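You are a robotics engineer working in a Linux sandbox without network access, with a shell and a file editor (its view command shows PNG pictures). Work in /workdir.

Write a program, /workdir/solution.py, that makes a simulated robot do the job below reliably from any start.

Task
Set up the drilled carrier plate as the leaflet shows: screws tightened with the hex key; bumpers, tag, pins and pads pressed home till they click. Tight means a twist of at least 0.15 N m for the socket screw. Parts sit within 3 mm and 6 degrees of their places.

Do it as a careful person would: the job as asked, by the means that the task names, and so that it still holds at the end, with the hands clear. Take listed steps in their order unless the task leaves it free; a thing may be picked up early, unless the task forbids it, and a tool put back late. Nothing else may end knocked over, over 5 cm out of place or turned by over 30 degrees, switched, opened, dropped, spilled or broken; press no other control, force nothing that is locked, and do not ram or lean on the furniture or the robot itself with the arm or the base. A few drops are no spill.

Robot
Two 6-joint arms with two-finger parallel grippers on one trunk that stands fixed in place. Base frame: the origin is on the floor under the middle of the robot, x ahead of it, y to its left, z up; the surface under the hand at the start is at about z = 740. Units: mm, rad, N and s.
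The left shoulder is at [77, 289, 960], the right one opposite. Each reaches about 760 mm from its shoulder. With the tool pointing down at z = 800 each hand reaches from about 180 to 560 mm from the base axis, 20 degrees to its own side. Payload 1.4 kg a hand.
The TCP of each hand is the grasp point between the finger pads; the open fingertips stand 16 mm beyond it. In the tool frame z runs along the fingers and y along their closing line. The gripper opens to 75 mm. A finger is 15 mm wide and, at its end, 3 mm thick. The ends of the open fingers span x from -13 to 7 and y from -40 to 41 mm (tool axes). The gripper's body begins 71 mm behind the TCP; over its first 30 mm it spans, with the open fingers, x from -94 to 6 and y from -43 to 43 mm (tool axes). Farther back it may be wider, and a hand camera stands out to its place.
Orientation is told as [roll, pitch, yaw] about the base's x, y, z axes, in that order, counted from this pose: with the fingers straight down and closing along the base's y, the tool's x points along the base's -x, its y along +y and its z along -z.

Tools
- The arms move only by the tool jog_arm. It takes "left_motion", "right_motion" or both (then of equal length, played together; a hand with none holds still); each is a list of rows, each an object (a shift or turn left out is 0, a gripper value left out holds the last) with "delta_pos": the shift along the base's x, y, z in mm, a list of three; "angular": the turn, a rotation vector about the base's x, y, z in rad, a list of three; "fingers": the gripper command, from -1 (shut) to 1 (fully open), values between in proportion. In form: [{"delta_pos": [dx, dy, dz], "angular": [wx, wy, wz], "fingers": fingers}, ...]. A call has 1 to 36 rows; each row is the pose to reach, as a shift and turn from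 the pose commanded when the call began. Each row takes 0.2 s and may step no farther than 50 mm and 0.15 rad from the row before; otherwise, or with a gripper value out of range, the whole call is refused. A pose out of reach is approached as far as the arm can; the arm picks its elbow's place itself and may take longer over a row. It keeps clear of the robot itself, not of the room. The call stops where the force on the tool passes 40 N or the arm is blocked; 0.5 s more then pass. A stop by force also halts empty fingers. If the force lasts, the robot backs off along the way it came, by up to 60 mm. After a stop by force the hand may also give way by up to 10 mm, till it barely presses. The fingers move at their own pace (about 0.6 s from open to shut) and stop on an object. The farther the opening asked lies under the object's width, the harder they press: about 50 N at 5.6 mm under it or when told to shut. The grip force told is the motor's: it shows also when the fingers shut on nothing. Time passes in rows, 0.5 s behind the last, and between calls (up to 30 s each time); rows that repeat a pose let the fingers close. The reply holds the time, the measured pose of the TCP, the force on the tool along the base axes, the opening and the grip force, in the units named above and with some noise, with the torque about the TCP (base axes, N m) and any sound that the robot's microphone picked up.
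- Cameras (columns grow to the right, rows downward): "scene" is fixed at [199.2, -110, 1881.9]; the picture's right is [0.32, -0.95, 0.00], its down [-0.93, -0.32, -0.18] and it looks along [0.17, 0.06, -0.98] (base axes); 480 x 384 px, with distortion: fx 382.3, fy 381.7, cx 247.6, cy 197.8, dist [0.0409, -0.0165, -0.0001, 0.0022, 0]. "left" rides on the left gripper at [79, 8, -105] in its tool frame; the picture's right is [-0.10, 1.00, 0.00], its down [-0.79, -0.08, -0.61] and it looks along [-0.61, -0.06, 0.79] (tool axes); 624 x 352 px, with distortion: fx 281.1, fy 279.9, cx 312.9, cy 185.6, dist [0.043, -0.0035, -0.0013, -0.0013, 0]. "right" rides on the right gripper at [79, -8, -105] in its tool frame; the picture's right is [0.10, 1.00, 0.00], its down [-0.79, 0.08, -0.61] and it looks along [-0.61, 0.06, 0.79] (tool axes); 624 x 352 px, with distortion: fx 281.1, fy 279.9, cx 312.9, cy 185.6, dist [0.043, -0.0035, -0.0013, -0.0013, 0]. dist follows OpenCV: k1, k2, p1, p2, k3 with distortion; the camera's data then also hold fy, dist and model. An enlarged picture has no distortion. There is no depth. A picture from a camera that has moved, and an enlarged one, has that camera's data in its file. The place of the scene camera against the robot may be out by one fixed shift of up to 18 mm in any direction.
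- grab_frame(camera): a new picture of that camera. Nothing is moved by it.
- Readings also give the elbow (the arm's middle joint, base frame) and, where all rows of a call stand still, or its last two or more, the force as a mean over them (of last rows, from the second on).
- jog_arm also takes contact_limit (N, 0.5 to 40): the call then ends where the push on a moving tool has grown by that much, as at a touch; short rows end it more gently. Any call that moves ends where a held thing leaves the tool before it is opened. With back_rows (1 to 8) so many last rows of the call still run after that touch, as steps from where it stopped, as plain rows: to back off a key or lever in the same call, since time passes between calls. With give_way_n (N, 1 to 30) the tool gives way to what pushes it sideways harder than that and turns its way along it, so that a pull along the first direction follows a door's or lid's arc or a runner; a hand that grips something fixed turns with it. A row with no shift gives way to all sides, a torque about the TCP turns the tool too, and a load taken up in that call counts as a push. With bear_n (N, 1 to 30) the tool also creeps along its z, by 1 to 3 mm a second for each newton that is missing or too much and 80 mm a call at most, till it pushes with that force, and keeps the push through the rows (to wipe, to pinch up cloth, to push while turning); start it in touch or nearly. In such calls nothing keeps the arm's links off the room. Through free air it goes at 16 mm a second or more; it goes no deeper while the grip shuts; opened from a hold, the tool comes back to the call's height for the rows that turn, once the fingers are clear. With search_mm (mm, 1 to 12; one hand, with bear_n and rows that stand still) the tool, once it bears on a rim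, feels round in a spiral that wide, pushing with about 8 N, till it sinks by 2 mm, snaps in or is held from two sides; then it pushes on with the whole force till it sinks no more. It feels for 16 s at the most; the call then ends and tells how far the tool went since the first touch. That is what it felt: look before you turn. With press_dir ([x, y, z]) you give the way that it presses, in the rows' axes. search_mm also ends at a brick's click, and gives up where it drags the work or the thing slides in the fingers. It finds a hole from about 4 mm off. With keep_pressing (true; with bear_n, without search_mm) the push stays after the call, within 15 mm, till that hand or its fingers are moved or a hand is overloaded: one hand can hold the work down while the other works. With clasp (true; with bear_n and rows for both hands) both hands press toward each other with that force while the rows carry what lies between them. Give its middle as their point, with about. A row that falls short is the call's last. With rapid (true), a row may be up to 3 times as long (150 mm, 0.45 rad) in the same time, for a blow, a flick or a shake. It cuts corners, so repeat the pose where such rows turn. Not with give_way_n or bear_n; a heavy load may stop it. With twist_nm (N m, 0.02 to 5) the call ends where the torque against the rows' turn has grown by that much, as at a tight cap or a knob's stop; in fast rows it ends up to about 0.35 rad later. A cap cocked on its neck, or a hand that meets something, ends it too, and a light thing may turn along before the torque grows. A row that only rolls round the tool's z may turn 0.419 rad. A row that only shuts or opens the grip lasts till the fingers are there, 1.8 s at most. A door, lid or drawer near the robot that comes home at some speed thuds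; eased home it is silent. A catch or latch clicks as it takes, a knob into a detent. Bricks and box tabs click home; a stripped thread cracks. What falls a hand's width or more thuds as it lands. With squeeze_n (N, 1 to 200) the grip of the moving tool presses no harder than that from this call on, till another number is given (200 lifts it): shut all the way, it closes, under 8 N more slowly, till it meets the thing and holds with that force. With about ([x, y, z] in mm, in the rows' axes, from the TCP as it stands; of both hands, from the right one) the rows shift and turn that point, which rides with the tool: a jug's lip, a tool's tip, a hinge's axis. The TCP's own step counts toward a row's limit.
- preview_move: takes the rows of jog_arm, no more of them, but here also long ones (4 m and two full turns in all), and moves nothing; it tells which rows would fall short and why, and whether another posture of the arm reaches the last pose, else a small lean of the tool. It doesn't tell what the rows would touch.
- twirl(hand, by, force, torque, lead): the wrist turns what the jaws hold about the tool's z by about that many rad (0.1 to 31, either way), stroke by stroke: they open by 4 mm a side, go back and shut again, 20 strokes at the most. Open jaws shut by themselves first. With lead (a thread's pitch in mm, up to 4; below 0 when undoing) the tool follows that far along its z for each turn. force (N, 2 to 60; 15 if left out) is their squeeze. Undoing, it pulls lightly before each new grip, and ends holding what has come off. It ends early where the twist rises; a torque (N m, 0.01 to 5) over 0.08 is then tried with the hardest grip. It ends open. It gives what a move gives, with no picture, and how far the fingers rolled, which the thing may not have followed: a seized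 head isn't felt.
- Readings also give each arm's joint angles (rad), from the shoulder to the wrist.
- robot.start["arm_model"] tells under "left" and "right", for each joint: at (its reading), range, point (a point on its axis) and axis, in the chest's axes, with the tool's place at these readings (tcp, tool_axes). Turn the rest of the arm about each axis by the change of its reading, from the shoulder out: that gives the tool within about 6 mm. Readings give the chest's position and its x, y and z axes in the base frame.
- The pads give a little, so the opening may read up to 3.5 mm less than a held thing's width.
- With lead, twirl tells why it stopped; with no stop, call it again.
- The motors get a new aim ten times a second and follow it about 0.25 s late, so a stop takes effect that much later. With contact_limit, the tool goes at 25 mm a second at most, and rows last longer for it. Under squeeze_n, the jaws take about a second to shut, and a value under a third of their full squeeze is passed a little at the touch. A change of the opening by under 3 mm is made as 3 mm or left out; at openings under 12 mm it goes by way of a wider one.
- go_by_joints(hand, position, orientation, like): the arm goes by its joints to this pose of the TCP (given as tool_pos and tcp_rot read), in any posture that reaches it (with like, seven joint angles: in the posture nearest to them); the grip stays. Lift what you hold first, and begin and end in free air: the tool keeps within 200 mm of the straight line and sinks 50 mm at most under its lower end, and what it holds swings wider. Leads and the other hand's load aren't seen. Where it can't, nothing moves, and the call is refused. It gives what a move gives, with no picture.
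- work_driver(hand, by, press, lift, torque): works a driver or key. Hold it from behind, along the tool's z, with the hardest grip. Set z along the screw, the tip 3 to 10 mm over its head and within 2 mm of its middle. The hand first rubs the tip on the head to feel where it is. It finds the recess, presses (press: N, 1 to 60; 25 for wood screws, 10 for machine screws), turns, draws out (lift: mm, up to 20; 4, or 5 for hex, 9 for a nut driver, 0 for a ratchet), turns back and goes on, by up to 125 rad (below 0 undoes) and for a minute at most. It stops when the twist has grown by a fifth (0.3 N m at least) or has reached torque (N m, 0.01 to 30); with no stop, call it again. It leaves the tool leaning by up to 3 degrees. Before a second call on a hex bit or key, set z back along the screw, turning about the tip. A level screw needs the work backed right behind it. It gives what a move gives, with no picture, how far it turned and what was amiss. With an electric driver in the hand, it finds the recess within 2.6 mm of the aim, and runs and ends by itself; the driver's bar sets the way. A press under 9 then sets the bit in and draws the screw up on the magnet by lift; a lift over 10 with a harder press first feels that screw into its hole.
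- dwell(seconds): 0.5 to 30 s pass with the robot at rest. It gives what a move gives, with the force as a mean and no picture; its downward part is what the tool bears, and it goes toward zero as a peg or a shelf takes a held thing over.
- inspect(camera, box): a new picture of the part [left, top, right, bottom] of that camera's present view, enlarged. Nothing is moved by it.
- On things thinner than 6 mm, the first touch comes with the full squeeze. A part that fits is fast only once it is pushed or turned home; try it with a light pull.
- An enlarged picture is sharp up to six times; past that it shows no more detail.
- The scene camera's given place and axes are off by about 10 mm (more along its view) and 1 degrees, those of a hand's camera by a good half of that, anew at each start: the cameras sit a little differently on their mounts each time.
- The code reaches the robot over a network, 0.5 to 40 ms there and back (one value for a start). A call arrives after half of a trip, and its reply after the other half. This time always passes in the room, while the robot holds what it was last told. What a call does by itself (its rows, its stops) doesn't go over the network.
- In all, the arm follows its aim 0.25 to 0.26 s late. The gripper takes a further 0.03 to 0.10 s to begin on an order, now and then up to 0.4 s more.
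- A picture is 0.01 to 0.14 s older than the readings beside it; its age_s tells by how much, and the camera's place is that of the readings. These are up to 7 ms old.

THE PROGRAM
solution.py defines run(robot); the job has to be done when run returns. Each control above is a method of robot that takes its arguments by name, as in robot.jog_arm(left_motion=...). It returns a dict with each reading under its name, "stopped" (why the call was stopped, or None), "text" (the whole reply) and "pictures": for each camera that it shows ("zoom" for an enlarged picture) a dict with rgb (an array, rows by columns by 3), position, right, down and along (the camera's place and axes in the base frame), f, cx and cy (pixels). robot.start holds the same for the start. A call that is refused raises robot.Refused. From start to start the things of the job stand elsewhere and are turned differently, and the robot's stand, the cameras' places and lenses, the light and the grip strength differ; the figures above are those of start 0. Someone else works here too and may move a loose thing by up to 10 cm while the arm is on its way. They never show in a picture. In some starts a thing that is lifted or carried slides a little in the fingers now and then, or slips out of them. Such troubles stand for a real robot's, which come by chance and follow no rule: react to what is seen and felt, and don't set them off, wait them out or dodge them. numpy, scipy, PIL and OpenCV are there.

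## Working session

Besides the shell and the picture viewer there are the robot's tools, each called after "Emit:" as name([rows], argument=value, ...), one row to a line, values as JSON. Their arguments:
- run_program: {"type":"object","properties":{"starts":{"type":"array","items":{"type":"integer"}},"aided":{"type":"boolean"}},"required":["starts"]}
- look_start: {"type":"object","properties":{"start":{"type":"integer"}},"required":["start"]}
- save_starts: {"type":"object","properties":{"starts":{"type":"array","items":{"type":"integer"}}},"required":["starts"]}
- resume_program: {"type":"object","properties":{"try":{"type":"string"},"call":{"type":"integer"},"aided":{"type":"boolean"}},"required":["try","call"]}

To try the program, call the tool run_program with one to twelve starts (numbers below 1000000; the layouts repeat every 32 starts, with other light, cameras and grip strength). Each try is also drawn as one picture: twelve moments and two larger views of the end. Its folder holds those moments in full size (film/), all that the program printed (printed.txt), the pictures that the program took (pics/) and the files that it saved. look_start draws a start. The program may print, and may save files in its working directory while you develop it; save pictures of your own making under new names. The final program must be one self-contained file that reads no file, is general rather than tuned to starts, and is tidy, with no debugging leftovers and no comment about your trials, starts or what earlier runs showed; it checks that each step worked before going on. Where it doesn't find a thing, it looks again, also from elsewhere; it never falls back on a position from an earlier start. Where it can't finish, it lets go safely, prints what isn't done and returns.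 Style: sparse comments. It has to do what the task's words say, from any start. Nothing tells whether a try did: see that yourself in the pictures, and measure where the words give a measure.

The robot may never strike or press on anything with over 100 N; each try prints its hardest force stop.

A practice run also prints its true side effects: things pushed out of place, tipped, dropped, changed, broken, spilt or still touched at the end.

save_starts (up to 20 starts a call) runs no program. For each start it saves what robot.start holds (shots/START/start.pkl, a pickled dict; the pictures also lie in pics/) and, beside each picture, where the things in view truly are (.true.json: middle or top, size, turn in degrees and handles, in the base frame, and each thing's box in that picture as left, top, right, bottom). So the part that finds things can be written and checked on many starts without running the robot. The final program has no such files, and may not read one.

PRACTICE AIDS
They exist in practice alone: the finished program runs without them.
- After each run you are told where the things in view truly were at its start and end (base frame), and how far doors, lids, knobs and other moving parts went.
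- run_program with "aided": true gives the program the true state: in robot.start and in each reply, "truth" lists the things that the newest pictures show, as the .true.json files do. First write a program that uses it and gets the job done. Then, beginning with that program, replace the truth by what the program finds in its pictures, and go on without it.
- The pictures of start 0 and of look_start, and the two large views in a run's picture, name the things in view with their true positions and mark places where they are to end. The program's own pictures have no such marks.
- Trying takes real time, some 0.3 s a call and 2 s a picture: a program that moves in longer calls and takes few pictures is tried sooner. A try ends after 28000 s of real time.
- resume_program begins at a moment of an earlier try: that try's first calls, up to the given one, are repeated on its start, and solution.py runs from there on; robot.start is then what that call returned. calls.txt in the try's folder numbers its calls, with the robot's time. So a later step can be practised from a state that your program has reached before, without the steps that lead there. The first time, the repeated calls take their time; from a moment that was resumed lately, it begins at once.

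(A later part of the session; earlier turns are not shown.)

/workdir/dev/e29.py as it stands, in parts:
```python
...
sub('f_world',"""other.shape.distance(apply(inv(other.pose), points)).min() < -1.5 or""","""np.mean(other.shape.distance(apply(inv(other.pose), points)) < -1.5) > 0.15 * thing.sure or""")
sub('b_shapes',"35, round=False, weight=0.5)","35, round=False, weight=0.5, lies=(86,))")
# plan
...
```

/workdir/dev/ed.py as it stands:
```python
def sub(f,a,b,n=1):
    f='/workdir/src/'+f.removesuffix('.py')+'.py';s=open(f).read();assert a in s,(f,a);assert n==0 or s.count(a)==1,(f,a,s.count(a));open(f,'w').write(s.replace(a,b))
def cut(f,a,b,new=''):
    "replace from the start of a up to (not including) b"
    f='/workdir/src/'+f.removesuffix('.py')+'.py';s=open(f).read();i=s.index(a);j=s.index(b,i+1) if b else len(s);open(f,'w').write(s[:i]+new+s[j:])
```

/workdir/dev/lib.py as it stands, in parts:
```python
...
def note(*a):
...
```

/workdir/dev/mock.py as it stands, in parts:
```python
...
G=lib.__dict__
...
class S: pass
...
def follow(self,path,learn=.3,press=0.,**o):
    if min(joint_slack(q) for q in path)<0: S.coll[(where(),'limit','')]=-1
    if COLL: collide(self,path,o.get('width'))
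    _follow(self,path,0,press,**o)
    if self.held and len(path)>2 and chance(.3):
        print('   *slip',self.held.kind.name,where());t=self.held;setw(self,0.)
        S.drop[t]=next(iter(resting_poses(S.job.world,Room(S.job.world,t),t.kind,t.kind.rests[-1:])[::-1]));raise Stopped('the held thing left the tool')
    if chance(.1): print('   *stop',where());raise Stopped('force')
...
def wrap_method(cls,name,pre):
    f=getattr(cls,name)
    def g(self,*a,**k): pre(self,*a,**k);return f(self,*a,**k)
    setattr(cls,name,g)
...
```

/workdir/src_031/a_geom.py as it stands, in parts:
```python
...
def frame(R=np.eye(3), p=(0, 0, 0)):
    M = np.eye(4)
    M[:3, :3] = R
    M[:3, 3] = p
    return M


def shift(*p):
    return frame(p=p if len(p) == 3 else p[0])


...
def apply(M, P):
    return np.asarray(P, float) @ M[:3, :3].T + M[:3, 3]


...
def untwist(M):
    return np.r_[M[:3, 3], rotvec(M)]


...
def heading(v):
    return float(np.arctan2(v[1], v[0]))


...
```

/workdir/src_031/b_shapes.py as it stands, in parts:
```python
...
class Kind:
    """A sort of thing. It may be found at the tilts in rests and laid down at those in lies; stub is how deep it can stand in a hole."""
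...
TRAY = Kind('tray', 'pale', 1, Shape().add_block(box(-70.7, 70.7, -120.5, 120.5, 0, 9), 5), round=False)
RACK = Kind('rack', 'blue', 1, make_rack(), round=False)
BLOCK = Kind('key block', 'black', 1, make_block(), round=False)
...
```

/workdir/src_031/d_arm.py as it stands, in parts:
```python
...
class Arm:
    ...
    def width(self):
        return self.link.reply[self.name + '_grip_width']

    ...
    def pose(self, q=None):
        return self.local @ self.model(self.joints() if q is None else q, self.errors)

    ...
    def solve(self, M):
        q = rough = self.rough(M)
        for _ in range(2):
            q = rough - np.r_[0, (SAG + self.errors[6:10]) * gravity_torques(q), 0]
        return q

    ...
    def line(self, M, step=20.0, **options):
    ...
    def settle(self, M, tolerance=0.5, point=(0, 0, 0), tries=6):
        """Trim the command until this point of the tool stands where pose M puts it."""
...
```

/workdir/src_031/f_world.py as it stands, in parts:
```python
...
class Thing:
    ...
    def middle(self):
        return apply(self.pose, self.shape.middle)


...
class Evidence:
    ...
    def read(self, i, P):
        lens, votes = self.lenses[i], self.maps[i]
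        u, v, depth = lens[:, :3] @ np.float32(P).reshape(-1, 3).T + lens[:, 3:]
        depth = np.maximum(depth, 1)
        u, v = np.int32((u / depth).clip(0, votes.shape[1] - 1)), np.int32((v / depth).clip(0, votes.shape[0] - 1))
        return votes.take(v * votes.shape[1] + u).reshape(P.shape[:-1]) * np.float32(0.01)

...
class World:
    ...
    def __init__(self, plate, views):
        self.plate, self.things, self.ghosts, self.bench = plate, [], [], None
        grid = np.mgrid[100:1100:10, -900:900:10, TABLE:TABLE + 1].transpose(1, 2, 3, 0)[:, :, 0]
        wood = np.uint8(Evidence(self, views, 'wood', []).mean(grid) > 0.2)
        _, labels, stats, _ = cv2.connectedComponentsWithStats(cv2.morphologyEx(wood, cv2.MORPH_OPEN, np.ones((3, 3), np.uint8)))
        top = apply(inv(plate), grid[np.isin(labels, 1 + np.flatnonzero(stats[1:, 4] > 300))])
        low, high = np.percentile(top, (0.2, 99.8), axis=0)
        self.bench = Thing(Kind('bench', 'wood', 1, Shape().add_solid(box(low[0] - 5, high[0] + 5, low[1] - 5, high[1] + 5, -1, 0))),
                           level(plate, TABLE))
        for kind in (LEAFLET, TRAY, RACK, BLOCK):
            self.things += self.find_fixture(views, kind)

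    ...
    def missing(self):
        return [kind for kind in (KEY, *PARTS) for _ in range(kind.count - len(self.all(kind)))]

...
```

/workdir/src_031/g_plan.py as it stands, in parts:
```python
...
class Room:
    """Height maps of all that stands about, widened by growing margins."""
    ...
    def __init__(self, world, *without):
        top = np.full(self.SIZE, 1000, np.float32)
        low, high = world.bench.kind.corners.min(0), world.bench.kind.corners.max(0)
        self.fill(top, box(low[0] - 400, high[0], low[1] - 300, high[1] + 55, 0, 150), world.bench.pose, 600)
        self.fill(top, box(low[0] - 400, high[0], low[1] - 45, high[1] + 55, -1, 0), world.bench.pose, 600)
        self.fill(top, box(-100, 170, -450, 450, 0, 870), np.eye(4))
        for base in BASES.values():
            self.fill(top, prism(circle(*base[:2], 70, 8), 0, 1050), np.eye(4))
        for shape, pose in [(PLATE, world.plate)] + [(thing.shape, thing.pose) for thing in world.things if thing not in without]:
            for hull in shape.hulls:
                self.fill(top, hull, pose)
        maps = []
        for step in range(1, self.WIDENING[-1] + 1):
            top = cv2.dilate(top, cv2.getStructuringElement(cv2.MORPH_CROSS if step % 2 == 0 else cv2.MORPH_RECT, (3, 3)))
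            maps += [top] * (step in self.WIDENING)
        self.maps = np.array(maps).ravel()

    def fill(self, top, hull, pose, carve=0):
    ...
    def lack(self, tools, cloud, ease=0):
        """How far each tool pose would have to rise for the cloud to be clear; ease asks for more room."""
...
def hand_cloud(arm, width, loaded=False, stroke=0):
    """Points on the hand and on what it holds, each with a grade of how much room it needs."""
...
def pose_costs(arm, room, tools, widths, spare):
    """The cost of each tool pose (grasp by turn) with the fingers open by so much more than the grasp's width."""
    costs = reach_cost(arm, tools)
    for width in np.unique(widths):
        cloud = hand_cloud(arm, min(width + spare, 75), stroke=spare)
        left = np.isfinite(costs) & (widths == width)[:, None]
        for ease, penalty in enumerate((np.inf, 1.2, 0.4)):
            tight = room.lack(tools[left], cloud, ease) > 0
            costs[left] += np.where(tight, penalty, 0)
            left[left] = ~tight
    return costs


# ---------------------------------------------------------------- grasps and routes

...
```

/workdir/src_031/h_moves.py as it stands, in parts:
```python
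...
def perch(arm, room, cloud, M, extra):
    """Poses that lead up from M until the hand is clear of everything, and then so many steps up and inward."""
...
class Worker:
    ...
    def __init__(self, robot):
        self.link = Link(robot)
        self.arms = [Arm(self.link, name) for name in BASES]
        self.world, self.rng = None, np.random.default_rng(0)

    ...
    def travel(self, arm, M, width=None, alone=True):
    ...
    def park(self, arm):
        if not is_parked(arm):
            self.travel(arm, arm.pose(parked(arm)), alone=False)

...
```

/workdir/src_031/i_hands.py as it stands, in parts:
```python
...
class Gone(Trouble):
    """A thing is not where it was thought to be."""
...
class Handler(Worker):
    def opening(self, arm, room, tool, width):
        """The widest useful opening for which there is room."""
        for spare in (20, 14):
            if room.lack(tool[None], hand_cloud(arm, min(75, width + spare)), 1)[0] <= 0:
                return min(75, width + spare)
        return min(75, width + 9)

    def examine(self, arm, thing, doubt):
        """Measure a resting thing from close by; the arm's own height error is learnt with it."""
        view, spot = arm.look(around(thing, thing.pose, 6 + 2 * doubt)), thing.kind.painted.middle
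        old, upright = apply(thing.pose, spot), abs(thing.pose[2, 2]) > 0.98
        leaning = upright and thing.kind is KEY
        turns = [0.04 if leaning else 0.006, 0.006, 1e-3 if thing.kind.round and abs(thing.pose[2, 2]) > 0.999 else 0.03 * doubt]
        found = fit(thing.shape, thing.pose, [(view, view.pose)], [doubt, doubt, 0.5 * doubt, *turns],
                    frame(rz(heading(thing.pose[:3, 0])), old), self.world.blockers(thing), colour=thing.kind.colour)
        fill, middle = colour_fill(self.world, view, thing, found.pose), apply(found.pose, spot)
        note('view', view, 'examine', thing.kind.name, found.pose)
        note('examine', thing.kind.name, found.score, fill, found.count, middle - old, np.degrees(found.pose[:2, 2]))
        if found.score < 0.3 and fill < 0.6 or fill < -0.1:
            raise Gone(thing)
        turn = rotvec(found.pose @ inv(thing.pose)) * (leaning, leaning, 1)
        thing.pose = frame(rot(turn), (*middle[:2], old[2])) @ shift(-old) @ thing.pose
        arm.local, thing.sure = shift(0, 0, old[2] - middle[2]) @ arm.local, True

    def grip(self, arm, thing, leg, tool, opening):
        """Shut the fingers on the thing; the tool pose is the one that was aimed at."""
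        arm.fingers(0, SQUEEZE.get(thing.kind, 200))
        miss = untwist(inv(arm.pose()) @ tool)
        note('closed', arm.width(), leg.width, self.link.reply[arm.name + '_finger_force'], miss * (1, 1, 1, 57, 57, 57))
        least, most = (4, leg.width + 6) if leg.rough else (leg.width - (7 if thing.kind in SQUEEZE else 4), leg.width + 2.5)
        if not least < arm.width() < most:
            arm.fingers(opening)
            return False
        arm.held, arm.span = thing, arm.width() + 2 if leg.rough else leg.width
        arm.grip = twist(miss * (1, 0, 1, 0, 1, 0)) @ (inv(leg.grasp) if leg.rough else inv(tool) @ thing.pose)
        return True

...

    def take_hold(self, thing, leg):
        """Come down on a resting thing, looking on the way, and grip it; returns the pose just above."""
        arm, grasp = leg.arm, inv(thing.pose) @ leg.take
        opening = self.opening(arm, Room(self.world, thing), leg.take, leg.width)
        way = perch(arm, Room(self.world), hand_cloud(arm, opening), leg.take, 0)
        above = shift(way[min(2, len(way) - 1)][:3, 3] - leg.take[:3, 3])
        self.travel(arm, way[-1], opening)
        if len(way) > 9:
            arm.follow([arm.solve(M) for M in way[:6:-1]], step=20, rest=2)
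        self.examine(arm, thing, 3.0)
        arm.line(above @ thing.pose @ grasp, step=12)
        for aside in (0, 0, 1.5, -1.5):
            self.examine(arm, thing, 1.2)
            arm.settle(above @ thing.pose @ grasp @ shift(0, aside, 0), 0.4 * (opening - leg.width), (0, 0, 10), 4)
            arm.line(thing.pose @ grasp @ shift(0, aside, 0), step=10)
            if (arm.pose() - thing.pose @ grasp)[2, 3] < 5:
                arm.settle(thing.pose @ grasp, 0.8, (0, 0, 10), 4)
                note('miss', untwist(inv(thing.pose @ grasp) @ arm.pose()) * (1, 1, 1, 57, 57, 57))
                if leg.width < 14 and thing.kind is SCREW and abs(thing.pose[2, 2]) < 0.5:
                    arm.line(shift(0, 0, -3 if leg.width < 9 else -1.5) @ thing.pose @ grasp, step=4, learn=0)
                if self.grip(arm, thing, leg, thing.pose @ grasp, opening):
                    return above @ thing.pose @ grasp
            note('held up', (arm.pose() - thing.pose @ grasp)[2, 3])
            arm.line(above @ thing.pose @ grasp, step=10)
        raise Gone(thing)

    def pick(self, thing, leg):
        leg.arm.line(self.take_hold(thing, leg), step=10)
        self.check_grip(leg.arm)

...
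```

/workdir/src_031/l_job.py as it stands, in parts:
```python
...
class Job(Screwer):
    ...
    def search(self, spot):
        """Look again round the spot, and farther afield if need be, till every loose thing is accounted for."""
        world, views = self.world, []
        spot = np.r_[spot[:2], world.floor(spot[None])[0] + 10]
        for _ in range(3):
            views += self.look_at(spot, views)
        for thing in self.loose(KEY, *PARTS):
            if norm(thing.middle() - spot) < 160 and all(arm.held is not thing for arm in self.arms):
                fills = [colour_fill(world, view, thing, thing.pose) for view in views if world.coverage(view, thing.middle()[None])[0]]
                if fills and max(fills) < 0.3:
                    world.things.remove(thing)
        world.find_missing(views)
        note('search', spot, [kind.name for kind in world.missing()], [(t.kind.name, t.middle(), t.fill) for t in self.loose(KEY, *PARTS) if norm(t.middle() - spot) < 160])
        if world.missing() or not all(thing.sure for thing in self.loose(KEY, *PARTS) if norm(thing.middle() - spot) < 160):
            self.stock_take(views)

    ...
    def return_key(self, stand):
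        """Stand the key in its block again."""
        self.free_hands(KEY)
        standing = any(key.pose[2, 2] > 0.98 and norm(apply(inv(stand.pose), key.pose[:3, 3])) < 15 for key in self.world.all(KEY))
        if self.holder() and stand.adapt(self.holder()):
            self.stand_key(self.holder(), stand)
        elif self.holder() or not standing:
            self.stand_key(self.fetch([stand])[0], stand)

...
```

View /workdir/v/a.png

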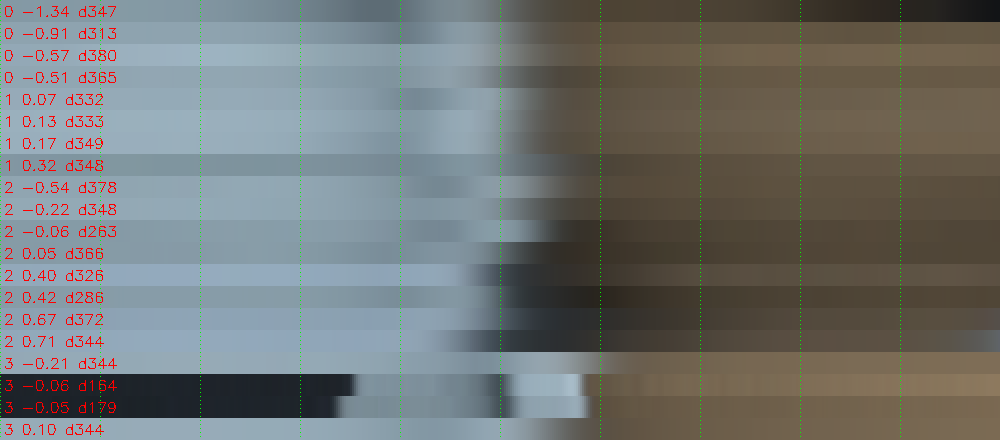

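```bash
cd /workdir/runs; python - <<'E'
import re,glob,collections,numpy as np
W=collections.defaultdict(list);E=[]
for f in sorted(glob.glob('0[23][017]_*/log.txt')):
    if not f.startswith(('027','030','031')): continue
    L=open(f).read().split('\n');kind=None
    for i,l in enumerate(L):
        m=re.match(r'examine (\D+) ([\d.]+) (-?[\d.]+) (\d+)',l)
        if m:
            kind=m[1];s,fl=float(m[2]),float(m[3])
            if s<0.36 or fl<0.25: E.append((f[:12],i,kind,s,fl,int(m[4]),'GONE' if any('is not where' in x for x in L[i+1:i+3]) else ''))
        m=re.match(r'closed ([\d.]+) ([\d.]+)',l)
        if m and kind in('bumper','pad'): W[kind].append(float(m[1]))
for k,v in W.items(): print(k,np.percentile(v,(0,1,5,50,95,99,100)).round(1),sorted(v)[-5:])
for e in E: print(*e)
E
```

```text
bumper [ 0.  10.7 24.3 24.6 25.2 27.  28.4] [25.5, 26.6, 26.9, 27.2, 28.4]
pad [22.7 22.7 22.8 23.  23.2 23.3 23.4] [23.2, 23.2, 23.2, 23.3, 23.4]
027_start65/ 1223 hex key 0.16 -0.86 198 GONE
027_start65/ 1488 hex key 0.07 0.0 149 GONE
027_start67/ 2284 hex key 0.27 -0.77 204 GONE
027_start73/ 1102 hex key 0.19 0.44 199 GONE
027_start73/ 1407 hex key 0.2 0.0 262 GONE
027_start73/ 1954 bumper 0.06 -0.9 112 GONE
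027_start73/ 2015 bumper 0.0 0.0 0 GONE
027_start73/ 2099 bumper 0.19 0.27 56 GONE
027_start73/ 2187 bumper 0.06 -0.17 61 GONE
027_start73/ 2251 bumper 0.0 0.0 0 GONE
027_start73/ 2552 gold post 0.0 0.0 0 GONE
027_start74/ 252 screw 0.03 -0.9 103 GONE
027_start75/ 195 end guide 0.46 0.21 258 
027_start75/ 1393 bumper 0.79 0.14 58 
027_start75/ 2134 pad 0.3 0.87 102 GONE
027_start78/ 99 end guide 0.13 -0.23 316 GONE
027_start78/ 312 screw 0.1 -0.3 102 GONE
027_start80/ 189 end guide 0.63 0.12 210 
027_start80/ 1724 bumper 0.02 -0.9 114 GONE
027_start80/ 2264 black post 0.08 0.85 112 GONE
027_start85/ 243 screw 0.38 0.15 78 
027_start85/ 247 screw 0.32 0.07 80 
027_start85/ 1317 thick pin 0.58 0.02 193 
027_start85/ 1321 thick pin 0.51 -0.02 185 
027_start90/ 1943 hex key 0.05 -0.74 217 GONE
027_start90/ 2947 thick pin 0.48 -0.2 223 GONE
027_start90/ 2963 thick pin 0.21 0.06 206 GONE
027_start92/ 1302 tag 0.3 0.37 172 
027_start92/ 1306 tag 0.29 0.42 173 GONE
027_start92/ 1324 tag 0.3 0.75 173 
027_start92/ 1328 tag 0.3 0.74 173 GONE
027_start94/ 2444 black post 0.46 0.17 116 
027_start94/ 2615 pad 0.02 -0.9 96 GONE
030_start129 1928 bumper 0.14 -0.16 114 GONE
030_start129 2355 thin pin 0.46 -0.56 206 GONE
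030_start131 99 end guide 0.05 -0.71 289 GONE
030_start133 380 screw 0.62 0.1 56 
030_start133 1257 bumper 0.11 -0.9 92 GONE
030_start135 675 screw 0.14 -0.83 86 GONE
030_start137 748 hex key 0.03 -0.38 234 GONE
030_start138 1709 gold post 0.48 0.24 127 
030_start139 106 end guide 0.58 0.21 285 
030_start139 1346 bumper 0.19 0.35 107 GONE
030_start139 1415 bumper 0.86 -0.64 34 GONE
030_start139 1436 bumper 0.75 -0.65 28 GONE
030_start139 1456 bumper 0.84 -0.6 39 GONE
030_start139 1477 bumper 0.83 -0.57 26 GONE
030_start139 1829 bumper 0.85 -0.21 42 GONE
030_start139 1847 bumper 0.21 0.75 88 
030_start139 1851 bumper 0.0 0.82 0 
030_start139 1865 bumper 0.0 0.06 0 GONE
030_start139 1885 bumper 0.0 0.84 0 
030_start139 2246 gold post 0.63 0.11 136 
030_start143 1829 pad 0.04 -0.9 101 GONE
030_start143 1992 pad 0.0 0.92 0 
030_start148 213 end guide 0.53 0.24 260 
030_start148 1323 hex key 0.08 -0.7 142 GONE
030_start152 972 hex key 0.51 0.21 62 
030_start152 976 hex key 0.69 -0.1 64 
030_start152 1036 hex key 0.32 0.04 347 
030_start152 1040 hex key 0.33 -0.02 342 
030_start152 2852 pad 0.02 -0.9 101 GONE
030_start154 1935 pad 0.05 -0.9 114 GONE
031_start160 179 end guide 0.02 -0.9 264 GONE
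031_start160 1084 black post 0.05 -0.88 139 GONE
031_start160 1829 thin pin 0.06 0.3 193 GONE
031_start166 129 end guide 0.02 -0.9 275 GONE
031_start168 256 screw 0.0 0.0 0 GONE
031_start168 274 screw 0.53 0.03 13 
031_start168 1677 gold post 0.04 -0.9 152 GONE
031_start173 95 end guide 0.75 0.21 275 
031_start178 1120 bumper 0.03 -0.9 113 GONE
031_start179 150 end guide 0.03 -0.9 264 GONE
031_start179 1686 black post 0.04 -0.73 176 GONE
031_start182 1106 hex key 0.11 -0.5 255 GONE
031_start182 1345 bumper 0.02 -0.9 113 GONE
031_start183 192 end guide 0.03 -0.9 253 GONE
031_start185 1633 black post 0.35 0.56 112 
031_start185 1637 black post 0.25 -0.1 82 GONE
031_start185 1653 black post 0.32 0.68 112 
031_start185 1657 black post 0.23 -0.04 84 GONE
031_start185 1673 black post 0.35 0.57 110 
031_start185 1677 black post 0.2 -0.02 83 GONE
031_start185 1812 black post 0.33 0.57 114 
031_start185 1816 black post 0.23 -0.06 84 GONE
031_start185 1832 black post 0.32 0.74 111 
031_start185 1836 black post 0.23 -0.03 85 GONE
031_start185 1852 black post 0.33 0.63 116 
031_start185 1856 black post 0.23 -0.03 89 GONE
031_start185 1872 black post 0.34 0.62 112 
031_start185 1876 black post 0.22 -0.07 87 GONE
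031_start185 1892 black post 0.35 0.55 114 
031_start185 1896 black post 0.24 -0.06 86 GONE
```

```bash
cd /workdir/dev; cat ed.py; sed -n 98,198p ../src/h_moves.py; cat ../src/j_fit.py
```

```text
def sub(f,a,b,n=1):
    f='/workdir/src/'+f.removesuffix('.py')+'.py';s=open(f).read();assert a in s,(f,a);assert n==0 or s.count(a)==1,(f,a,s.count(a));open(f,'w').write(s.replace(a,b))
def cut(f,a,b,new=''):
    "replace from the start of a up to (not including) b"
    f='/workdir/src/'+f.removesuffix('.py')+'.py';s=open(f).read();i=s.index(a);j=s.index(b,i+1) if b else len(s);open(f,'w').write(s[:i]+new+s[j:])
    def calibration_poses(self, arm, plate):
        options = []
        for _ in range(400):
            spot = apply(plate, (0, self.rng.uniform(-90, 90), 0))
            tilt, side, roll = self.rng.uniform((-0.3, -0.3, -1.2), (0.7, 0.3, 1.2))
            M = arm.viewing(spot, rz(heading(spot - arm.base)) @ ry(-tilt) @ rx(side) @ rz(roll) @ DOWN, self.rng.uniform(250, 330))
            if (arm.slack(M) > 0.2 and 900 < M[2, 3] < 990 and 250 < M[0, 3] < plate[0, 3] + 30
                    and M[1, 3] * np.sign(arm.base[1]) > -130 and (M @ arm.eye)[0, 3] > 200):
                options.append(arm.rough(M))
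        options = np.array(options).reshape(-1, 6)
        picks = [np.median(options, axis=0)]
        for _ in range(min(7, len(options))):
            picks.append(options[np.min([norm((options - q) * (1.5, 1, 1, 1, 1, 0.6), axis=1) for q in picks], axis=0).argmax()])
        return picks[1:]

    def sweep(self, arm):
        """Pictures from all over the arm's side, till the plate and the arm's own fingers are found; returns them and the plate's pose."""
        views, sure = [], arm.find_fingers()
        for rings in SWEEPS:
            for radius, z, tilt, bearings in rings:
                for bearing in bearings:
                    self.swing(arm, arm.solve(arm.aimed(radius, z, bearing * np.sign(arm.base[1]), tilt)))
                    sure = sure or arm.find_fingers()
                    views.append(arm.look())
            for view in views:
                arm.place(view)
            arm.wood, found = find_wood(views), find_plate(views)
            if found and sure:
                return views, level(found.pose, PLATE_TOP)
        self.swing(arm, parked(arm))
        raise Trouble(f'the {arm.name} camera does not find the plate or its own fingers')

    def survey(self):
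        """Look over the bench, calibrate on the plate, and find the things."""
        views = []
        for arm in self.arms:
            self.swing(arm, parked(arm), 75)
        for arm in self.arms:
            own, plate = self.sweep(arm)
            poses = self.calibration_poses(arm, plate)
            while poses:
                self.swing(arm, poses.pop(int(np.argmin([abs(q - arm.goal).max() for q in poses]))))
                own.append(arm.look())
            self.swing(arm, parked(arm))
            arm.match_readings(own)
            views += own
        self.world = World(learn_arms(self.arms, views), views)
        self.stock_take(views)

    def look_at(self, spot, earlier=(), enlarged=False):
        """Pictures of the spot from well above the things, from a side that the earlier views lack."""
        room, options = Room(self.world), []
        sides = [unit(view.pose[:3, 3] - spot) for view in earlier if norm(view.pose[:3, 3] - spot) < 330]
        for arm in self.arms:
            if arm.held is None:
                draws = self.rng.uniform((-0.6, -0.4, -1.6, 200, -0.4), (0.5, 0.4, 1.6, 380, 0.1), (300, 5))
                tools = np.array([arm.viewing(spot, rz(heading(spot - arm.base)) @ ry(-tilt) @ rx(side) @ rz(roll) @ DOWN, far, (0, up, 1))
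                                  for tilt, side, roll, far, up in draws])
                good = (arm.slack(tools) > 0.2) & (tools[:, 2, 3] > 880) & (tools[:, 1, 3] * np.sign(arm.base[1]) > -130)
                good[good] = room.lack(tools[good], hand_cloud(arm, 75), 3) < -15
                for M, far in zip(tools[good], draws[good, 3]):
                    side = unit((M @ arm.eye)[:3, 3] - spot)
                    cost = far / 150 - 2 * side[2] - 1.5 * min([0.6] + [angle(side, old) for old in sides]) + 0.25 * abs(arm.rough(M) - arm.goal).max()
                    options.append((cost, arm, M))
        if not options:
            return []
        _, arm, M = min(options, key=lambda option: option[0])
        self.travel(arm, M, 75)
        return [arm.look()] + [arm.look(spot + box(-50, 50, -50, 50, -10, 30)) for _ in range(enlarged)]

    def look_round(self, views, count):
        """More pictures, of the stretches of the bench that the views show least."""
        world, grid = self.world, self.world.grid(25)[1:, 1:].reshape(-1, 3) + 15 * EZ
        grid = grid[(grid[:, 0] > 190) & (np.min([norm((grid - base)[:, :2], axis=1) for base in BASES.values()], axis=0) < 760)]
        for thing in world.all(LEAFLET):
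            at = apply(inv(thing.pose), grid)
            grid = grid[(at[:, 0] < -100) | (abs(at[:, 1]) > 230)]
        seen = sum((world.coverage(view, grid) for view in views), np.zeros(len(grid)))
        near = np.exp(-(norm(grid[:, None] - grid, axis=2) / 90) ** 2)
        for _ in range(count):
            i = np.argmax(near @ np.exp(-seen))
            new = self.look_at(grid[i], views)
            seen += 0.3 * near[i] + sum(world.coverage(view, grid) for view in new)
            views += new

    def stock_take(self, views):
        """Find every thing, looking again where one is missing or unsure."""
        world = self.world
        self.look_round(views, 5)
        for attempt in range(3):
            world.find_missing(views)
            unsure = [thing for thing in world.things if not thing.sure]
            if attempt == 2 or not unsure and not world.missing():
                break
            for thing in sorted(unsure, key=lambda thing: thing.middle()[1])[:8]:
                views += self.look_at(thing.middle(), views, True)
                world.things.remove(thing)
            self.look_round(views, 5 if len(world.missing()) > len(unsure) else 0)
        for arm in self.arms:
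            self.park(arm)
        return views


# ---------------------------------------------------------------- fitting the parts

CLICKING = (BUMPER, TAG, THIN_PIN, THICK_PIN, PAD)


class Astray(Trouble):
    """The plate or the key block is not where it was thought to be."""


class Balked(Trouble):
    """A part does not go in as it is held."""


class Fitter(Handler):
    plate_measured = False

    def align(self, arm, seat, views, doubt, hidden=()):
        """Correct the arm's pose by what the views show around this seat."""
        spot, others = apply(seat.pose, (0, 0, seat.entry)), self.world.blockers(arm.held, *seat.below())

        def fit_within(doubt):
            return fit(seat.landmarks, seat.root, [(view, view.pose) for view in views], [doubt] * 3 + [0.004 * doubt] * 3, shift(spot),
                       lambda view: [b for b in others(view) if b[1] is not seat.root] + [(shape, view.tool @ M, 0.8) for shape, M in hidden])

        found = fit_within(doubt)
        if found.score < 0.5:
            found = max(found, fit_within(2.5 * doubt), key=lambda found: found.score)
        note('plate', found.score, found.count, untwist(shift(-spot) @ found.pose @ inv(seat.root) @ shift(spot)) * (1, 1, 1, 57, 57, 57))
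        if found.score > 0.35:
            arm.local = seat.root @ inv(found.pose) @ arm.local
            for view in views:
                arm.place(view)
        return found.score > 0.35

    def sight(self, arm, seat, doubt):
        """Measure the held part, and the things around its seat, from where the hand is."""
        thing, spot = arm.held, apply(seat.pose, (0, 0, seat.entry))
        if arm.has_lost():
            raise Trouble(f'the {thing.kind.name} slipped out')
        foot = apply(arm.pose() @ arm.grip, thing.kind.cloud[thing.kind.cloud[:, 2] < 42])
        views = [arm.look(), arm.look(np.vstack([widened(foot, 6), spot + box(-16, 16, -16, 16, -6, 0)]))]
        self.fit_held(arm, views if thing.kind.height > 42 else views[1:], 0.5 * doubt, self.world.blockers(thing)(views[0])[1:])
        if thing.kind is KEY:
            self.find_tip(arm, views[1], *((min(doubt, 2), 0.3) if seat.under else (2, 0)))
        good = self.align(arm, seat, views, doubt, [(thing.shape, arm.grip)])
        note('view', views[0], 'wide', 'plate', self.world.plate)
        return good

    def offset(self, arm, seat):
        return apply(inv(seat.pose) @ arm.pose(), arm.grip[:3, 3])

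    def push(self, arm, seat, tool, force):
        """Press the held part down with this force; returns its height over the seat."""
        try:
            arm.bear(self.aim(arm, seat.pose, tool, max(self.offset(arm, seat)[2], 0)), -force * EZ, arm.grip[:3, 3])
        except Stopped as stop:
            if not re.search('blocked|fell short', str(stop)):
                raise
        note('push', force, self.offset(arm, seat), np.degrees((inv(seat.pose) @ arm.pose() @ arm.grip)[:2, 2]), 'F', np.array(self.link.reply[arm.name + '_wrist_force']), arm.width())
        return self.offset(arm, seat)[2]

    def get_bearings(self, arm, seat):
        """Find the seat from above it. A correction beyond the arm's usual error means that the plate has moved."""
        if not (self.sight(arm, seat, 2.0) or self.sight(arm, seat, 3.0)):
            raise Astray(f'{seat.name} is not seen')
        correction = untwist(shift(-seat.pose[:3, 3]) @ arm.local @ shift(seat.pose[:3, 3]))
        note('bearings', correction * (1, 1, 1, 57, 57, 57))
        measured, self.plate_measured = self.plate_measured, False
        if seat.root is self.world.plate and not measured and (norm(correction[:2]) > 9 or abs(correction[5]) > 0.025):
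            raise Astray('the plate has moved')

    def check_reach(self, arm, room, seat, tool):
        deepest = self.aim(arm, seat.pose, tool, seat.entry - 4)
        if arm.slack(deepest) < 0.03 or room.lack(deepest[None], hand_cloud(arm, arm.span))[0] > 1:
            raise Trouble(f'the {seat.kind.name} has turned in the fingers')

    def touch_down(self, arm, room, seat, tool, nudge):
        """Lower the held part, by sight, onto the mouth of its seat."""
        self.check_reach(arm, room, seat, tool)
        arm.line(shift(nudge) @ self.aim(arm, seat.pose, tool, seat.entry + 3.5), step=8)
        self.sight(arm, seat, 1.0)
        self.check_reach(arm, room, seat, tool)
        note('hover', self.offset(arm, seat), nudge)
        hover = shift(nudge) @ self.aim(arm, seat.pose, tool, seat.entry + 3.5)
        arm.settle(hover, 0.8, arm.grip[:3, 3], 3)
        note('settled', self.offset(arm, seat))
        arm.line(shift(0, 0, -6) @ hover, step=3, learn=0)
        note('touch', self.offset(arm, seat))

    def sinks(self, arm, seat, tool):
        """Push the part into the mouth; it gets a firm push only once it is seen to be on its way."""
        for force in (2, 4, 7, 11, 16, 20, 8):
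            if force == 20 and self.offset(arm, seat)[2] > seat.entry - 3:
                return False
            if force == 11:
                self.sight(arm, seat, 1.0)
                x, y, z = self.offset(arm, seat)
                note('seen', x, y, z)
                if z > seat.entry - (0.4 if np.hypot(x, y) < 0.6 else 1.5):
                    return False
            if self.push(arm, seat, tool, force) < seat.started or 'snap' in self.link.heard:
                return norm(self.offset(arm, seat)[:2]) < 7
        return False

    def enter(self, arm, seat, tool):
        """Bring the held part over its seat and get it well started there, feeling round the place if need be."""
        room, nudges, again = Room(self.world, arm.held), [(0, 0)], False
        self.travel(arm, self.aim(arm, seat.pose, tool, seat.entry + 14))
        self.get_bearings(arm, seat)
        self.link.heard, ray = '', frame(rz(heading(-tool[:3, 0])))
        for attempt in range(8):
            nudge = apply(ray, (*nudges[0], 0))
            self.touch_down(arm, room, seat, tool, nudge)
            if self.sinks(arm, seat, tool):
                return
            miss = seat.pose[:3, :3] @ self.offset(arm, seat) - nudge
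            if not attempt:
                ahead = 2 * np.sign(seat.entry - miss[2])
                nudges += [(ahead, 0), (-ahead, 0), (0, 1.8), (0, -1.8), (2 * ahead, 0), (-2 * ahead, 0), (0, 0)]
            again = norm(miss[:2]) > 1.3 and not again
            nudges = nudges if again else nudges[1:]
            self.push(arm, seat, tool, 0)
            arm.line(self.aim(arm, seat.pose, tool, seat.entry + 9), step=8)
        raise Balked(f'the {seat.kind.name} does not go in at {seat.name}')

    def press(self, arm, seat, tool):
        """Push the started part home, till it clicks if it is of that sort, and leave it there."""
        seat.thing, height = arm.held, 99
        with contextlib.suppress(Stopped):
            for force in (8, 12, 16, 20, 24, 30) if seat.kind in CLICKING else (3, 6, 12):
                if 'snap' in self.link.heard or height < (-7 if seat.kind in CLICKING else 1):
                    break
                height = self.push(arm, seat, tool, force)
        height = self.offset(arm, seat)[2]
        note('pressed', force, self.link.heard, self.offset(arm, seat))
        seat.clicked |= 'snap' in self.link.heard
        seat.thing.pose, seat.thing.home = seat.pose @ shift(0, 0, height * (height > 1.5 and not seat.clicked)), True
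        with contextlib.suppress(Stopped):
            self.push(arm, seat, tool, 0)
        self.let_go(arm)
        self.rise(arm)

    def seen_height(self, arm, seat):
        """Look how far the part stands above its seat."""
        thing = seat.thing
        views = [arm.look(), arm.look(around(thing, thing.pose, 12))]
        self.align(arm, seat, views, 1.0)
        found = max((fit(thing.shape, pose, [(views[1], views[1].pose)], [0.4, 0.4, 2.5, 0.02, 0.02, 1e-3], shift(thing.middle()),
                         self.world.blockers(thing), colour=thing.kind.colour)
                     for pose in (seat.pose, seat.pose @ shift(0, 0, 0.7 * seat.entry))), key=lambda found: found.score)
        fill, height = colour_fill(self.world, views[1], thing, found.pose), apply(inv(seat.pose), found.pose[:3, 3])[2]
        note('view', views[1], 'seated', thing.kind.name, found.pose)
        note('seated', found.score, found.count, fill, untwist(inv(seat.pose) @ found.pose) * (1, 1, 1, 57, 57, 57))
        if (found.score < 0.3 or fill < -0.1) and not seat.clicked:
            seat.thing = None
            raise Gone(thing)
        return height if found.score >= 0.3 else 0

    def confirm(self, seat, arm=None):
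        """Check that the part is home; if it is not, take it by a better hold and press again."""
        thing = seat.thing
        for attempt in range(4):
            if arm:
                height = self.seen_height(arm, seat)
                thing.pose = seat.pose @ shift(0, 0, height * (height > 1))
                if height < 2 if seat.clicked else height < 1.2 and (seat.kind not in CLICKING or attempt > 2):
                    thing.pose, seat.done = seat.pose, True
                    return
            legs = pickups(self.arms, Room(self.world, thing), thing.kind, shift(0, 0, -2.5) @ seat.pose)
            if not legs or attempt == 3:
                break
            leg = min(legs, key=lambda leg: leg.cost + 8 * angle(leg.take[:3, 2], -EZ) ** 2 - 0.3 * attempt * leg.take[2, 3])
            arm, leg.take = leg.arm, thing.pose @ inv(seat.pose) @ shift(0, 0, 2.5) @ leg.take
            note('again', arm.name, np.degrees(angle(leg.take[:3, 2], -EZ)))
            self.take_hold(thing, leg)
            self.link.heard = ''
            self.press(arm, seat, leg.take)
        raise Trouble(f'the {seat.kind.name} at {seat.name} is not home')
```

```bash
cd /workdir/dev; cat > e300.py <<'E'
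from ed import *
sub('b_shapes',"RACK = Kind('rack'","TRAY_RIM = [box(-75, 75, *span, 0, 12.5) for span in ((-126, -115), (115, 126))] + [box(*span, -126, 126, 0, 12.5) for span in ((-75, -64), (64, 75))]\nRACK = Kind('rack'")
sub('f_world',"self.plate, self.things, self.ghosts, self.bench = plate, [], [], None","self.plate, self.bench, self.things, self.ghosts, self.failed_grasps = plate, None, [], [], []")
sub('g_plan',"""                self.fill(top, hull, pose)
        maps = []
""","""                self.fill(top, hull, pose)
        for tray, hull in itertools.product(world.all(TRAY), TRAY_RIM):
            self.fill(top, hull, tray.pose)
        self.failed_grasps, maps = world.failed_grasps, []
""")
sub('g_plan',"""            left[left] = ~tight
    return costs
""","""            left[left] = ~tight
    for M in room.failed_grasps:
        costs += 3 * ((norm((tools - M)[..., :3, 3], axis=-1) < 15) & (abs(tools[..., :3, 1] @ M[:3, 1]) > 0.85) & (tools[..., :3, 2] @ M[:3, 2] > 0.9))
    return costs
""")
sub('i_hands',"hand_cloud(arm, min(75, width + spare)), 1)[0] <= 0:","hand_cloud(arm, min(75, width + spare), stroke=8), 1)[0] <= 0:")
sub('i_hands',"""        if found.score < 0.3 and fill < 0.6 or fill < -0.1:
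            raise Gone(thing)
""","""        confirmed = doubt < 2 or thing.sure and any(ghost.kind is thing.kind and norm(ghost.middle() - thing.middle()) < 6 for ghost in self.world.ghosts)
        if found.score < (0.17 if confirmed else 0.3) and fill < 0.6 or fill < (-0.35 if confirmed else -0.1):
            raise Gone(thing)
""")
sub('i_hands',"""        least, most = (4, leg.width + 6) if leg.rough else (leg.width - (7 if thing.kind in SQUEEZE else 4), leg.width + 2.5)
        if not least < arm.width() < most:
""","""        least, most = (4 - leg.width, 6) if leg.rough else (-7, -0.3) if thing.kind is BUMPER else (-4, 2.5)
        if not least < arm.width() - leg.width < most:
""")
cut('i_hands',"    def take_hold(","    def pick(",'''    def gets_down(self, arm, tool):
        arm.line(tool, step=10)
        note('down', (arm.pose() - tool)[:3, 3])
        return (arm.pose() - tool)[2, 3] < 5

    def take_hold(self, thing, leg):
        """Come down on a resting thing, looking on the way, and grip it; returns the pose just above.
        Fingers that barely span the thing are lined up while they are still clear of it."""
        arm, room, grasp = leg.arm, Room(self.world), inv(thing.pose) @ leg.take
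        opening = self.opening(arm, Room(self.world, thing), leg.take, leg.width)
        cloud, snug = hand_cloud(arm, opening), opening - leg.width < 8
        way = perch(arm, room, cloud, leg.take, 0)
        rise = lift = (way[:3][-1] - leg.take)[:3, 3]
        if snug:
            rise = (next((M for M in way[2:] if room.lack(M[None], cloud)[0] < -4), way[-1]) - leg.take)[:3, 3]
            rise = rise - rise @ leg.take[:3, 1] * leg.take[:3, 1]
        self.travel(arm, way[-1], opening)
        if len(way) > 9:
            arm.follow([arm.solve(M) for M in way[:6:-1]], step=20, rest=2)
        self.world.failed_grasps.append(leg.take)
        self.examine(arm, thing, 3.0)
        arm.line(shift(rise) @ thing.pose @ grasp, step=12)
        for aside in (0, 0, 1.5, -1.5):
            self.examine(arm, thing, 1.2)
            tool = thing.pose @ grasp
            arm.settle(shift(rise) @ tool @ shift(0, aside, 0), 0.4 * (opening - leg.width) - 0.5, (0, 0, 10), 4)
            if all(self.gets_down(arm, shift(part * rise) @ tool @ shift(0, aside, 0)) for part in ((0.55, 0) if snug else (0,))):
                arm.settle(tool, 0.8, (0, 0, 10), 4)
                note('miss', untwist(inv(tool) @ arm.pose()) * (1, 1, 1, 57, 57, 57))
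                if leg.width < 14 and thing.kind is SCREW and abs(thing.pose[2, 2]) < 0.5:
                    arm.line(shift(0, 0, -3 if leg.width < 9 else -1.5) @ tool, step=4, learn=0)
                if self.grip(arm, thing, leg, tool, opening):
                    self.world.failed_grasps.pop()
                    return shift(lift) @ tool
            note('held up', (arm.pose() - tool)[2, 3])
            arm.line(shift(rise) @ tool, step=10)
        raise Gone(thing)

''')
sub('l_job',"""        standing = any(key.pose[2, 2] > 0.98 and norm(apply(inv(stand.pose), key.pose[:3, 3])) < 15 for key in self.world.all(KEY))
""","""        standing = any(M[2, 2] > 0.98 and abs(M[0, 0]) > 0.9 and norm(M[:3, 3]) < 15
                       for key in self.world.all(KEY) for M in [inv(stand.root @ stand.upright) @ key.pose])
""")
sub('l_job',"if world.missing() or not all(","if len(world.missing()) > self.unfound or not all(")
sub('h_moves',"self.world, self.rng = None, np.random.default_rng(0)","self.world, self.unfound, self.rng = None, 0, np.random.default_rng(0)")
sub('h_moves',"""        for arm in self.arms:
            self.park(arm)
        return views
""","""        self.unfound = len(world.missing())
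        for arm in self.arms:
            self.park(arm)
""")
E
python e300.py; grep -n "stock_take" ../src/*.py mock.py; cat mock.py
```

```text
../src/h_moves.py:145:        self.stock_take(views)
../src/h_moves.py:183:    def stock_take(self, views):
../src/l_job.py:33:            self.stock_take(views)
../src/l_job.py:152:            self.stock_take([])
"""python mock.py [-c] [-f RATE] [-v] LAYOUT... : kinematic dry run of Job.work over the true layouts"""
import lib,traceback,copy
from lib import *
from t30 import true_world
G=lib.__dict__
args=sys.argv[1:];COLL='-c' in args;VERB='-v' in args;RATE=0.
if '-f' in args: i=args.index('-f');RATE=float(args[i+1]);del args[i:i+2]
args=[a for a in args if a[0]!='-']
NOTEFILE[0]=sys.stdout if VERB else open('/dev/null','w')
class S: pass
def where(): return '<'.join(f.name for f in traceback.extract_stack()[::-1] if '/src/' in f.filename and f.name not in('follow','line','glide','persist','work','<genexpr>'))[:70]
def chance(k=1): return S.rng.random()<RATE*k
def call(self,name,**a): self.reply['t']+=a.get('seconds',0);return self.reply
Link.call=call
def setw(arm,w): arm.link.reply[arm.name+'_grip_width']=w
def play(self,joints,width=None,**o):
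    self.link.reply['t']+=.2*len(joints)+.5;S.calls+=1
    self.command=self.motors=self.links=joints[-1]
    if width is not None:
        setw(self,S.width if width==0 else width)
        self.link.reply[self.name+'_finger_force']=50*(width==0)
Arm.play=play
Arm.joints=lambda s:s.goal
Arm.load=lambda s,q,w:0*q
_follow=Arm.follow
def collide(arm,path,width):
    job=S.job;W=job.world;qs=[arm.goal]
    for q in path: qs+=list(np.linspace(qs[-1],q,int(abs(q-qs[-1]).max()/.04)+2)[1:])
    held=[a.held for a in job.arms];w=arm.width()
    for i,q in enumerate(qs[1:]):
        if i==3 and width: w=width
        M=arm.pose(q);P=apply(M,hand_cloud(arm,w,True)[0]);nh=len(hand_cloud(arm,w)[0])
        if P[:,2].min()>1010: continue
        for name,sh,T in [('plate',PLATE,W.plate),('bench',Shape().add_solid(box(-213,482,-615,606,-30,0)),W.bench.pose)]+[(t.kind.name,t.shape,t.pose) for t in W.things if t not in held]:
            Q=apply(inv(T),P);k=np.flatnonzero(norm(Q-sh.middle,axis=1)<sh.radius+1)
            if len(k):
                d=sh.distance(Q[k]);j=d.argmin()
                if d[j]<-.6 and (k[j]<nh or not any(s in where() for s in('enter','push','tighten','set_down','pick','return_key','rise<take_key','stand_key','peck','take_key'))):
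                    key=(where(),name,'hand' if k[j]<nh else 'held');S.coll[key]=min(S.coll.get(key,0),round(d[j],1))
        o=job.other(arm)
        if hand_distance([M],hand_cloud(arm,w),o)<0 and 'hand_over' not in where(): S.coll[(where(),'other hand','')]=-1
def follow(self,path,learn=.3,press=0.,**o):
    if min(joint_slack(q) for q in path)<0: S.coll[(where(),'limit','')]=-1
    if COLL: collide(self,path,o.get('width'))
    _follow(self,path,0,press,**o)
    if self.held and len(path)>2 and chance(.3):
        print('   *slip',self.held.kind.name,where());t=self.held;setw(self,0.)
        S.drop[t]=next(iter(resting_poses(S.job.world,Room(S.job.world,t),t.kind,t.kind.rests[-1:])[::-1]));raise Stopped('the held thing left the tool')
    if chance(.1): print('   *stop',where());raise Stopped('force')
Arm.follow=follow
def bear(self,M,force,point,torque=(0,0,0),step=15.):
    seat=S.seat
    if force[2]<0 and seat is not None and self.held:
        h=apply(inv(seat.pose)@M,self.grip[:3,3])[2];to=0 if seat.kind not in CLICKING or -force[2]>13 else min(h,3)
        if seat.kind is not KEY and chance(.5): to=h
        M=shift(0,0,to-h)@M
        if seat.kind in CLICKING and to==0: self.link.heard+='heard: a snap'
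    if joint_slack(self.solve(M))<0: S.coll[(where(),'limit','')]=-1
    if COLL: collide(self,[self.solve(M)],None)
    self.goal=self.solve(M);self.glide([self.goal],rest=2)
Arm.bear=bear
class V: pass
def look(self,points=None,least=104):
    v=V();v.joints,v.arm,v.hand=self.goal,self,self.hand();self.place(v);S.pics+=1;return v
Arm.look=look
def mfit(shape,M,shots,sigma,pivot=None,blockers=(),search=True,colour=None):
    if blockers: blockers(shots[0][0])
    if chance(.5): print('   *nofit',where());return Fit(M,np.eye(6),.1,100)
    return Fit(M,np.eye(6),.9,100)
G['fit']=mfit;G['colour_fill']=lambda *a:1.;G['find_plate']=lambda views:None
World.coverage=lambda s,v,P:1.*(norm(P-v.pose[:3,3],axis=1)<420)
World.find_fixture=lambda s,v,k:[]
def find_missing(self,views,kinds=None):
    for t in S.all:
        if t not in self.things and len(self.all(t.kind))<t.kind.count:
            u=Thing(t.kind,S.drop.pop(t,t.pose));S.all[S.all.index(t)]=u;self.things.append(u)
World.find_missing=find_missing
def wrap_method(cls,name,pre):
    f=getattr(cls,name)
    def g(self,*a,**k): pre(self,*a,**k);return f(self,*a,**k)
    setattr(cls,name,g)
wrap_method(Handler,'grip',lambda s,arm,thing,leg,tool,o:setattr(S,'width',leg.width-1.5 if not chance() else 0.))
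wrap_method(Fitter,'push',lambda s,arm,seat,*a:setattr(S,'seat',seat))
def pre_tighten(s,arm,seat): S.seat,S.left=socket(seat),1.5
wrap_method(Screwer,'tighten',pre_tighten)
Handler.find_tip=lambda *a:None
def socket_angle(s,arm,seat): return S.rng.uniform(-.5,.5)
Screwer.socket_angle=socket_angle
_lk=Screwer.land_key
def land_key(s,arm,seat,turn,aim,depth):
    _lk(s,arm,seat,turn,aim,depth)
    z=seat.entry if norm(aim[:2])>.7 or chance(2) else seat.entry-3.8
    arm.line(key_tool(arm,seat,turn,aim*(1,1,0)+z*EZ),learn=0)
Screwer.land_key=land_key
Screwer.wiggle_key=lambda *a:None
_mk=Screwer.move_key
def move_key(s,arm,seat,turn,place,press):
    was=heading((inv(seat.pose)@arm.pose()@arm.grip)[:3,0]);place=np.array(place,float)
    if press>0: place[2]=0;S.left-=wrap(was-turn)
    _mk(s,arm,seat,turn,place,press)
    s.link.reply[arm.name+'_torque']=[0,0,.04+1.3*max(0,-S.left) if press>0 else 0.]
Screwer.move_key=move_key
def pre_stroke(s,arm,screw,grasp,first,span): S.width=12.;S.sunk[screw]=S.sunk.get(screw,0)+.8*span*PITCH/6.283
wrap_method(Screwer,'stroke',pre_stroke)
_sh=Screwer.screw_height
def screw_height(s,arm,seat,doubt):
    _sh(s,arm,seat,doubt);S.z0.setdefault(seat.thing,seat.pose[2,3]);return S.z0[seat.thing]-S.sunk.get(seat.thing,0)-seat.pose[2,3]
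Screwer.screw_height=screw_height
if hasattr(Job,'drag'):
    wrap_method(Job,'drag',lambda s,*a:setattr(S,'width',0.))
_note=G['note']
def mnote(*a):
    if a[0]=='=====':
        legs=a[3]
        if len(legs)>2 or a[6]>8 or a[5]>44: S.routes.append(f"{a[2]}:"+''.join(('^' if l[1] else '_')+l[0][0]+str(l[3]) for l in legs)+f">{a[5]:.0f}={a[6]:.0f}")
    if a[0]=='drag': S.routes.append(f'DRAG {a[1]} {a[3].round()}')
    if a[0] not in('land','view'): _note(*a)
G['note']=mnote
for n in [int(a) for a in args] or range(32):
    W,arms=true_world(n);t0=time.time();W.ghosts=[]
    for t in W.all(SCREW): t.pose=shift(0,0,max(0,TABLE-apply(t.pose,SCREW.corners)[:,2].min()))@t.pose
    for t in W.all(KEY): t.pose=t.pose@shift(0,0,TABLE+BLOCK.height-KEY.stub-t.pose[2,3])
    job=Job.__new__(Job);job.link,job.arms,job.world,job.rng=arms[0].link,arms,W,np.random.default_rng(0)
    S.job,S.rng,S.calls,S.pics,S.coll,S.routes,S.sunk,S.z0,S.all,S.drop,S.seat=job,np.random.default_rng(n),0,0,{},[],{},{},list(W.things),{},None
    job.link.reply=dict(job.link.reply,t=0.)
    for a in arms: job.link.reply[a.name+'_torque']=[0,0,0]
    for a in arms: a.goal=a.command=a.motors=a.links=parked(a)
    job.survey=lambda:None
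    print(f'--- {n}',W.plate[:2,3].round(),flush=True)
    try: job.run()
    except Exception: traceback.print_exc(file=sys.stdout)
    print(f"    sim {job.link.reply['t']:.0f}s calls {S.calls} pics {S.pics} cpu {time.time()-t0:.0f}s",' '.join(S.routes))
    for k,v in S.coll.items(): print('    COLL',k,v)
```

```bash
cd /workdir/dev; export OMP_NUM_THREADS=1 OPENBLAS_NUM_THREADS=1; python - <<'E'
s=open('mock.py').read()
s=s.replace("W.ghosts=[]","W.ghosts=[];W.failed_grasps=[];S.spun=False").replace("    job.survey=lambda:None\n","    job.survey=lambda:None;job.unfound=0\n")
s=s.replace("for n in [int(a) for a in args]","""if os.environ.get('SPIN'):
    _ms=G['make_steps'];G['make_steps']=lambda w:_ms(w)[:2]
    def pre_use(s,stand,seats):
        if not S.spun: S.spun=True;k=s.world.all(KEY)[0];k.pose=k.pose@frame(rz(np.radians(float(os.environ['SPIN']))))
    wrap_method(Job,'use_key',pre_use)
    Job.work=lambda s,w=Job.work:(w(s),print('   key at',np.degrees(heading(s.world.all(KEY)[0].pose[:3,0])-heading(S.k0[:3,0])).round(),[x.tight for x in s.steps[1]]))
for n in [int(a) for a in args]""")
s=s.replace("    job=Job.__new__(Job)","    S.k0=W.all(KEY)[0].pose\n    job=Job.__new__(Job)")
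open('mock.py','w').write(s)
E
(SPIN=90 timeout 280 python mock.py -c 22 9 11 23 1 3 5 7 > /tmp/m1.txt 2>&1 &) ; SPIN=0 timeout 280 python mock.py -c 22 9 11 23 1 3 5 7 10 18 > /tmp/m2.txt 2>&1; sleep 45; cat /tmp/m1.txt; echo; cat /tmp/m2.txt
```

```text
--- 22 [502.  55.]
   key at 0.0 [np.True_, np.True_]
The plate is set up.
    sim 714s calls 307 pics 119 cpu 40s screw:_l23>60=9 hex key:_l38^r76^l56>38=17
--- 9 [404.  50.]
   key at 0.0 [np.True_, np.True_]
The plate is set up.
    sim 624s calls 269 pics 101 cpu 40s screw:_l38>45=6
--- 11 [551.  47.]

--- 22 [502.  55.]
   key at 0.0 [np.True_, np.True_]
The plate is set up.
    sim 649s calls 274 pics 105 cpu 39s screw:_l23>60=9
--- 9 [404.  50.]
   key at 0.0 [np.True_, np.True_]
The plate is set up.
    sim 592s calls 252 pics 93 cpu 40s screw:_l38>45=6
--- 11 [551.  47.]
   key at -0.0 [np.True_, np.True_]
The plate is set up.
    sim 730s calls 314 pics 116 cpu 48s end guide:_r48>0=102 screw:_l7^r81>30=8 screw:_l7^r89>50=13
    COLL ('stroke<run_down<tighten_screws<run', 'screw', 'hand') -0.7
--- 23 [502.   9.]
   key at 0.0 [np.True_, np.True_]
The plate is set up.
    sim 689s calls 298 pics 119 cpu 34s screw:_l7^r35^l80>0=12
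--- 1 [508. -43.]
   key at 0.0 [np.True_, np.True_]
The plate is set up.
    sim 641s calls 267 pics 98 cpu 50s 
--- 3 [502.  12.]
   key at 0.0 [np.True_, np.True_]
The plate is set up.
    sim 634s calls 269 pics 98 cpu 35s screw:_l38>45=5 screw:_r38>45=5
--- 5 [544. 103.]
```

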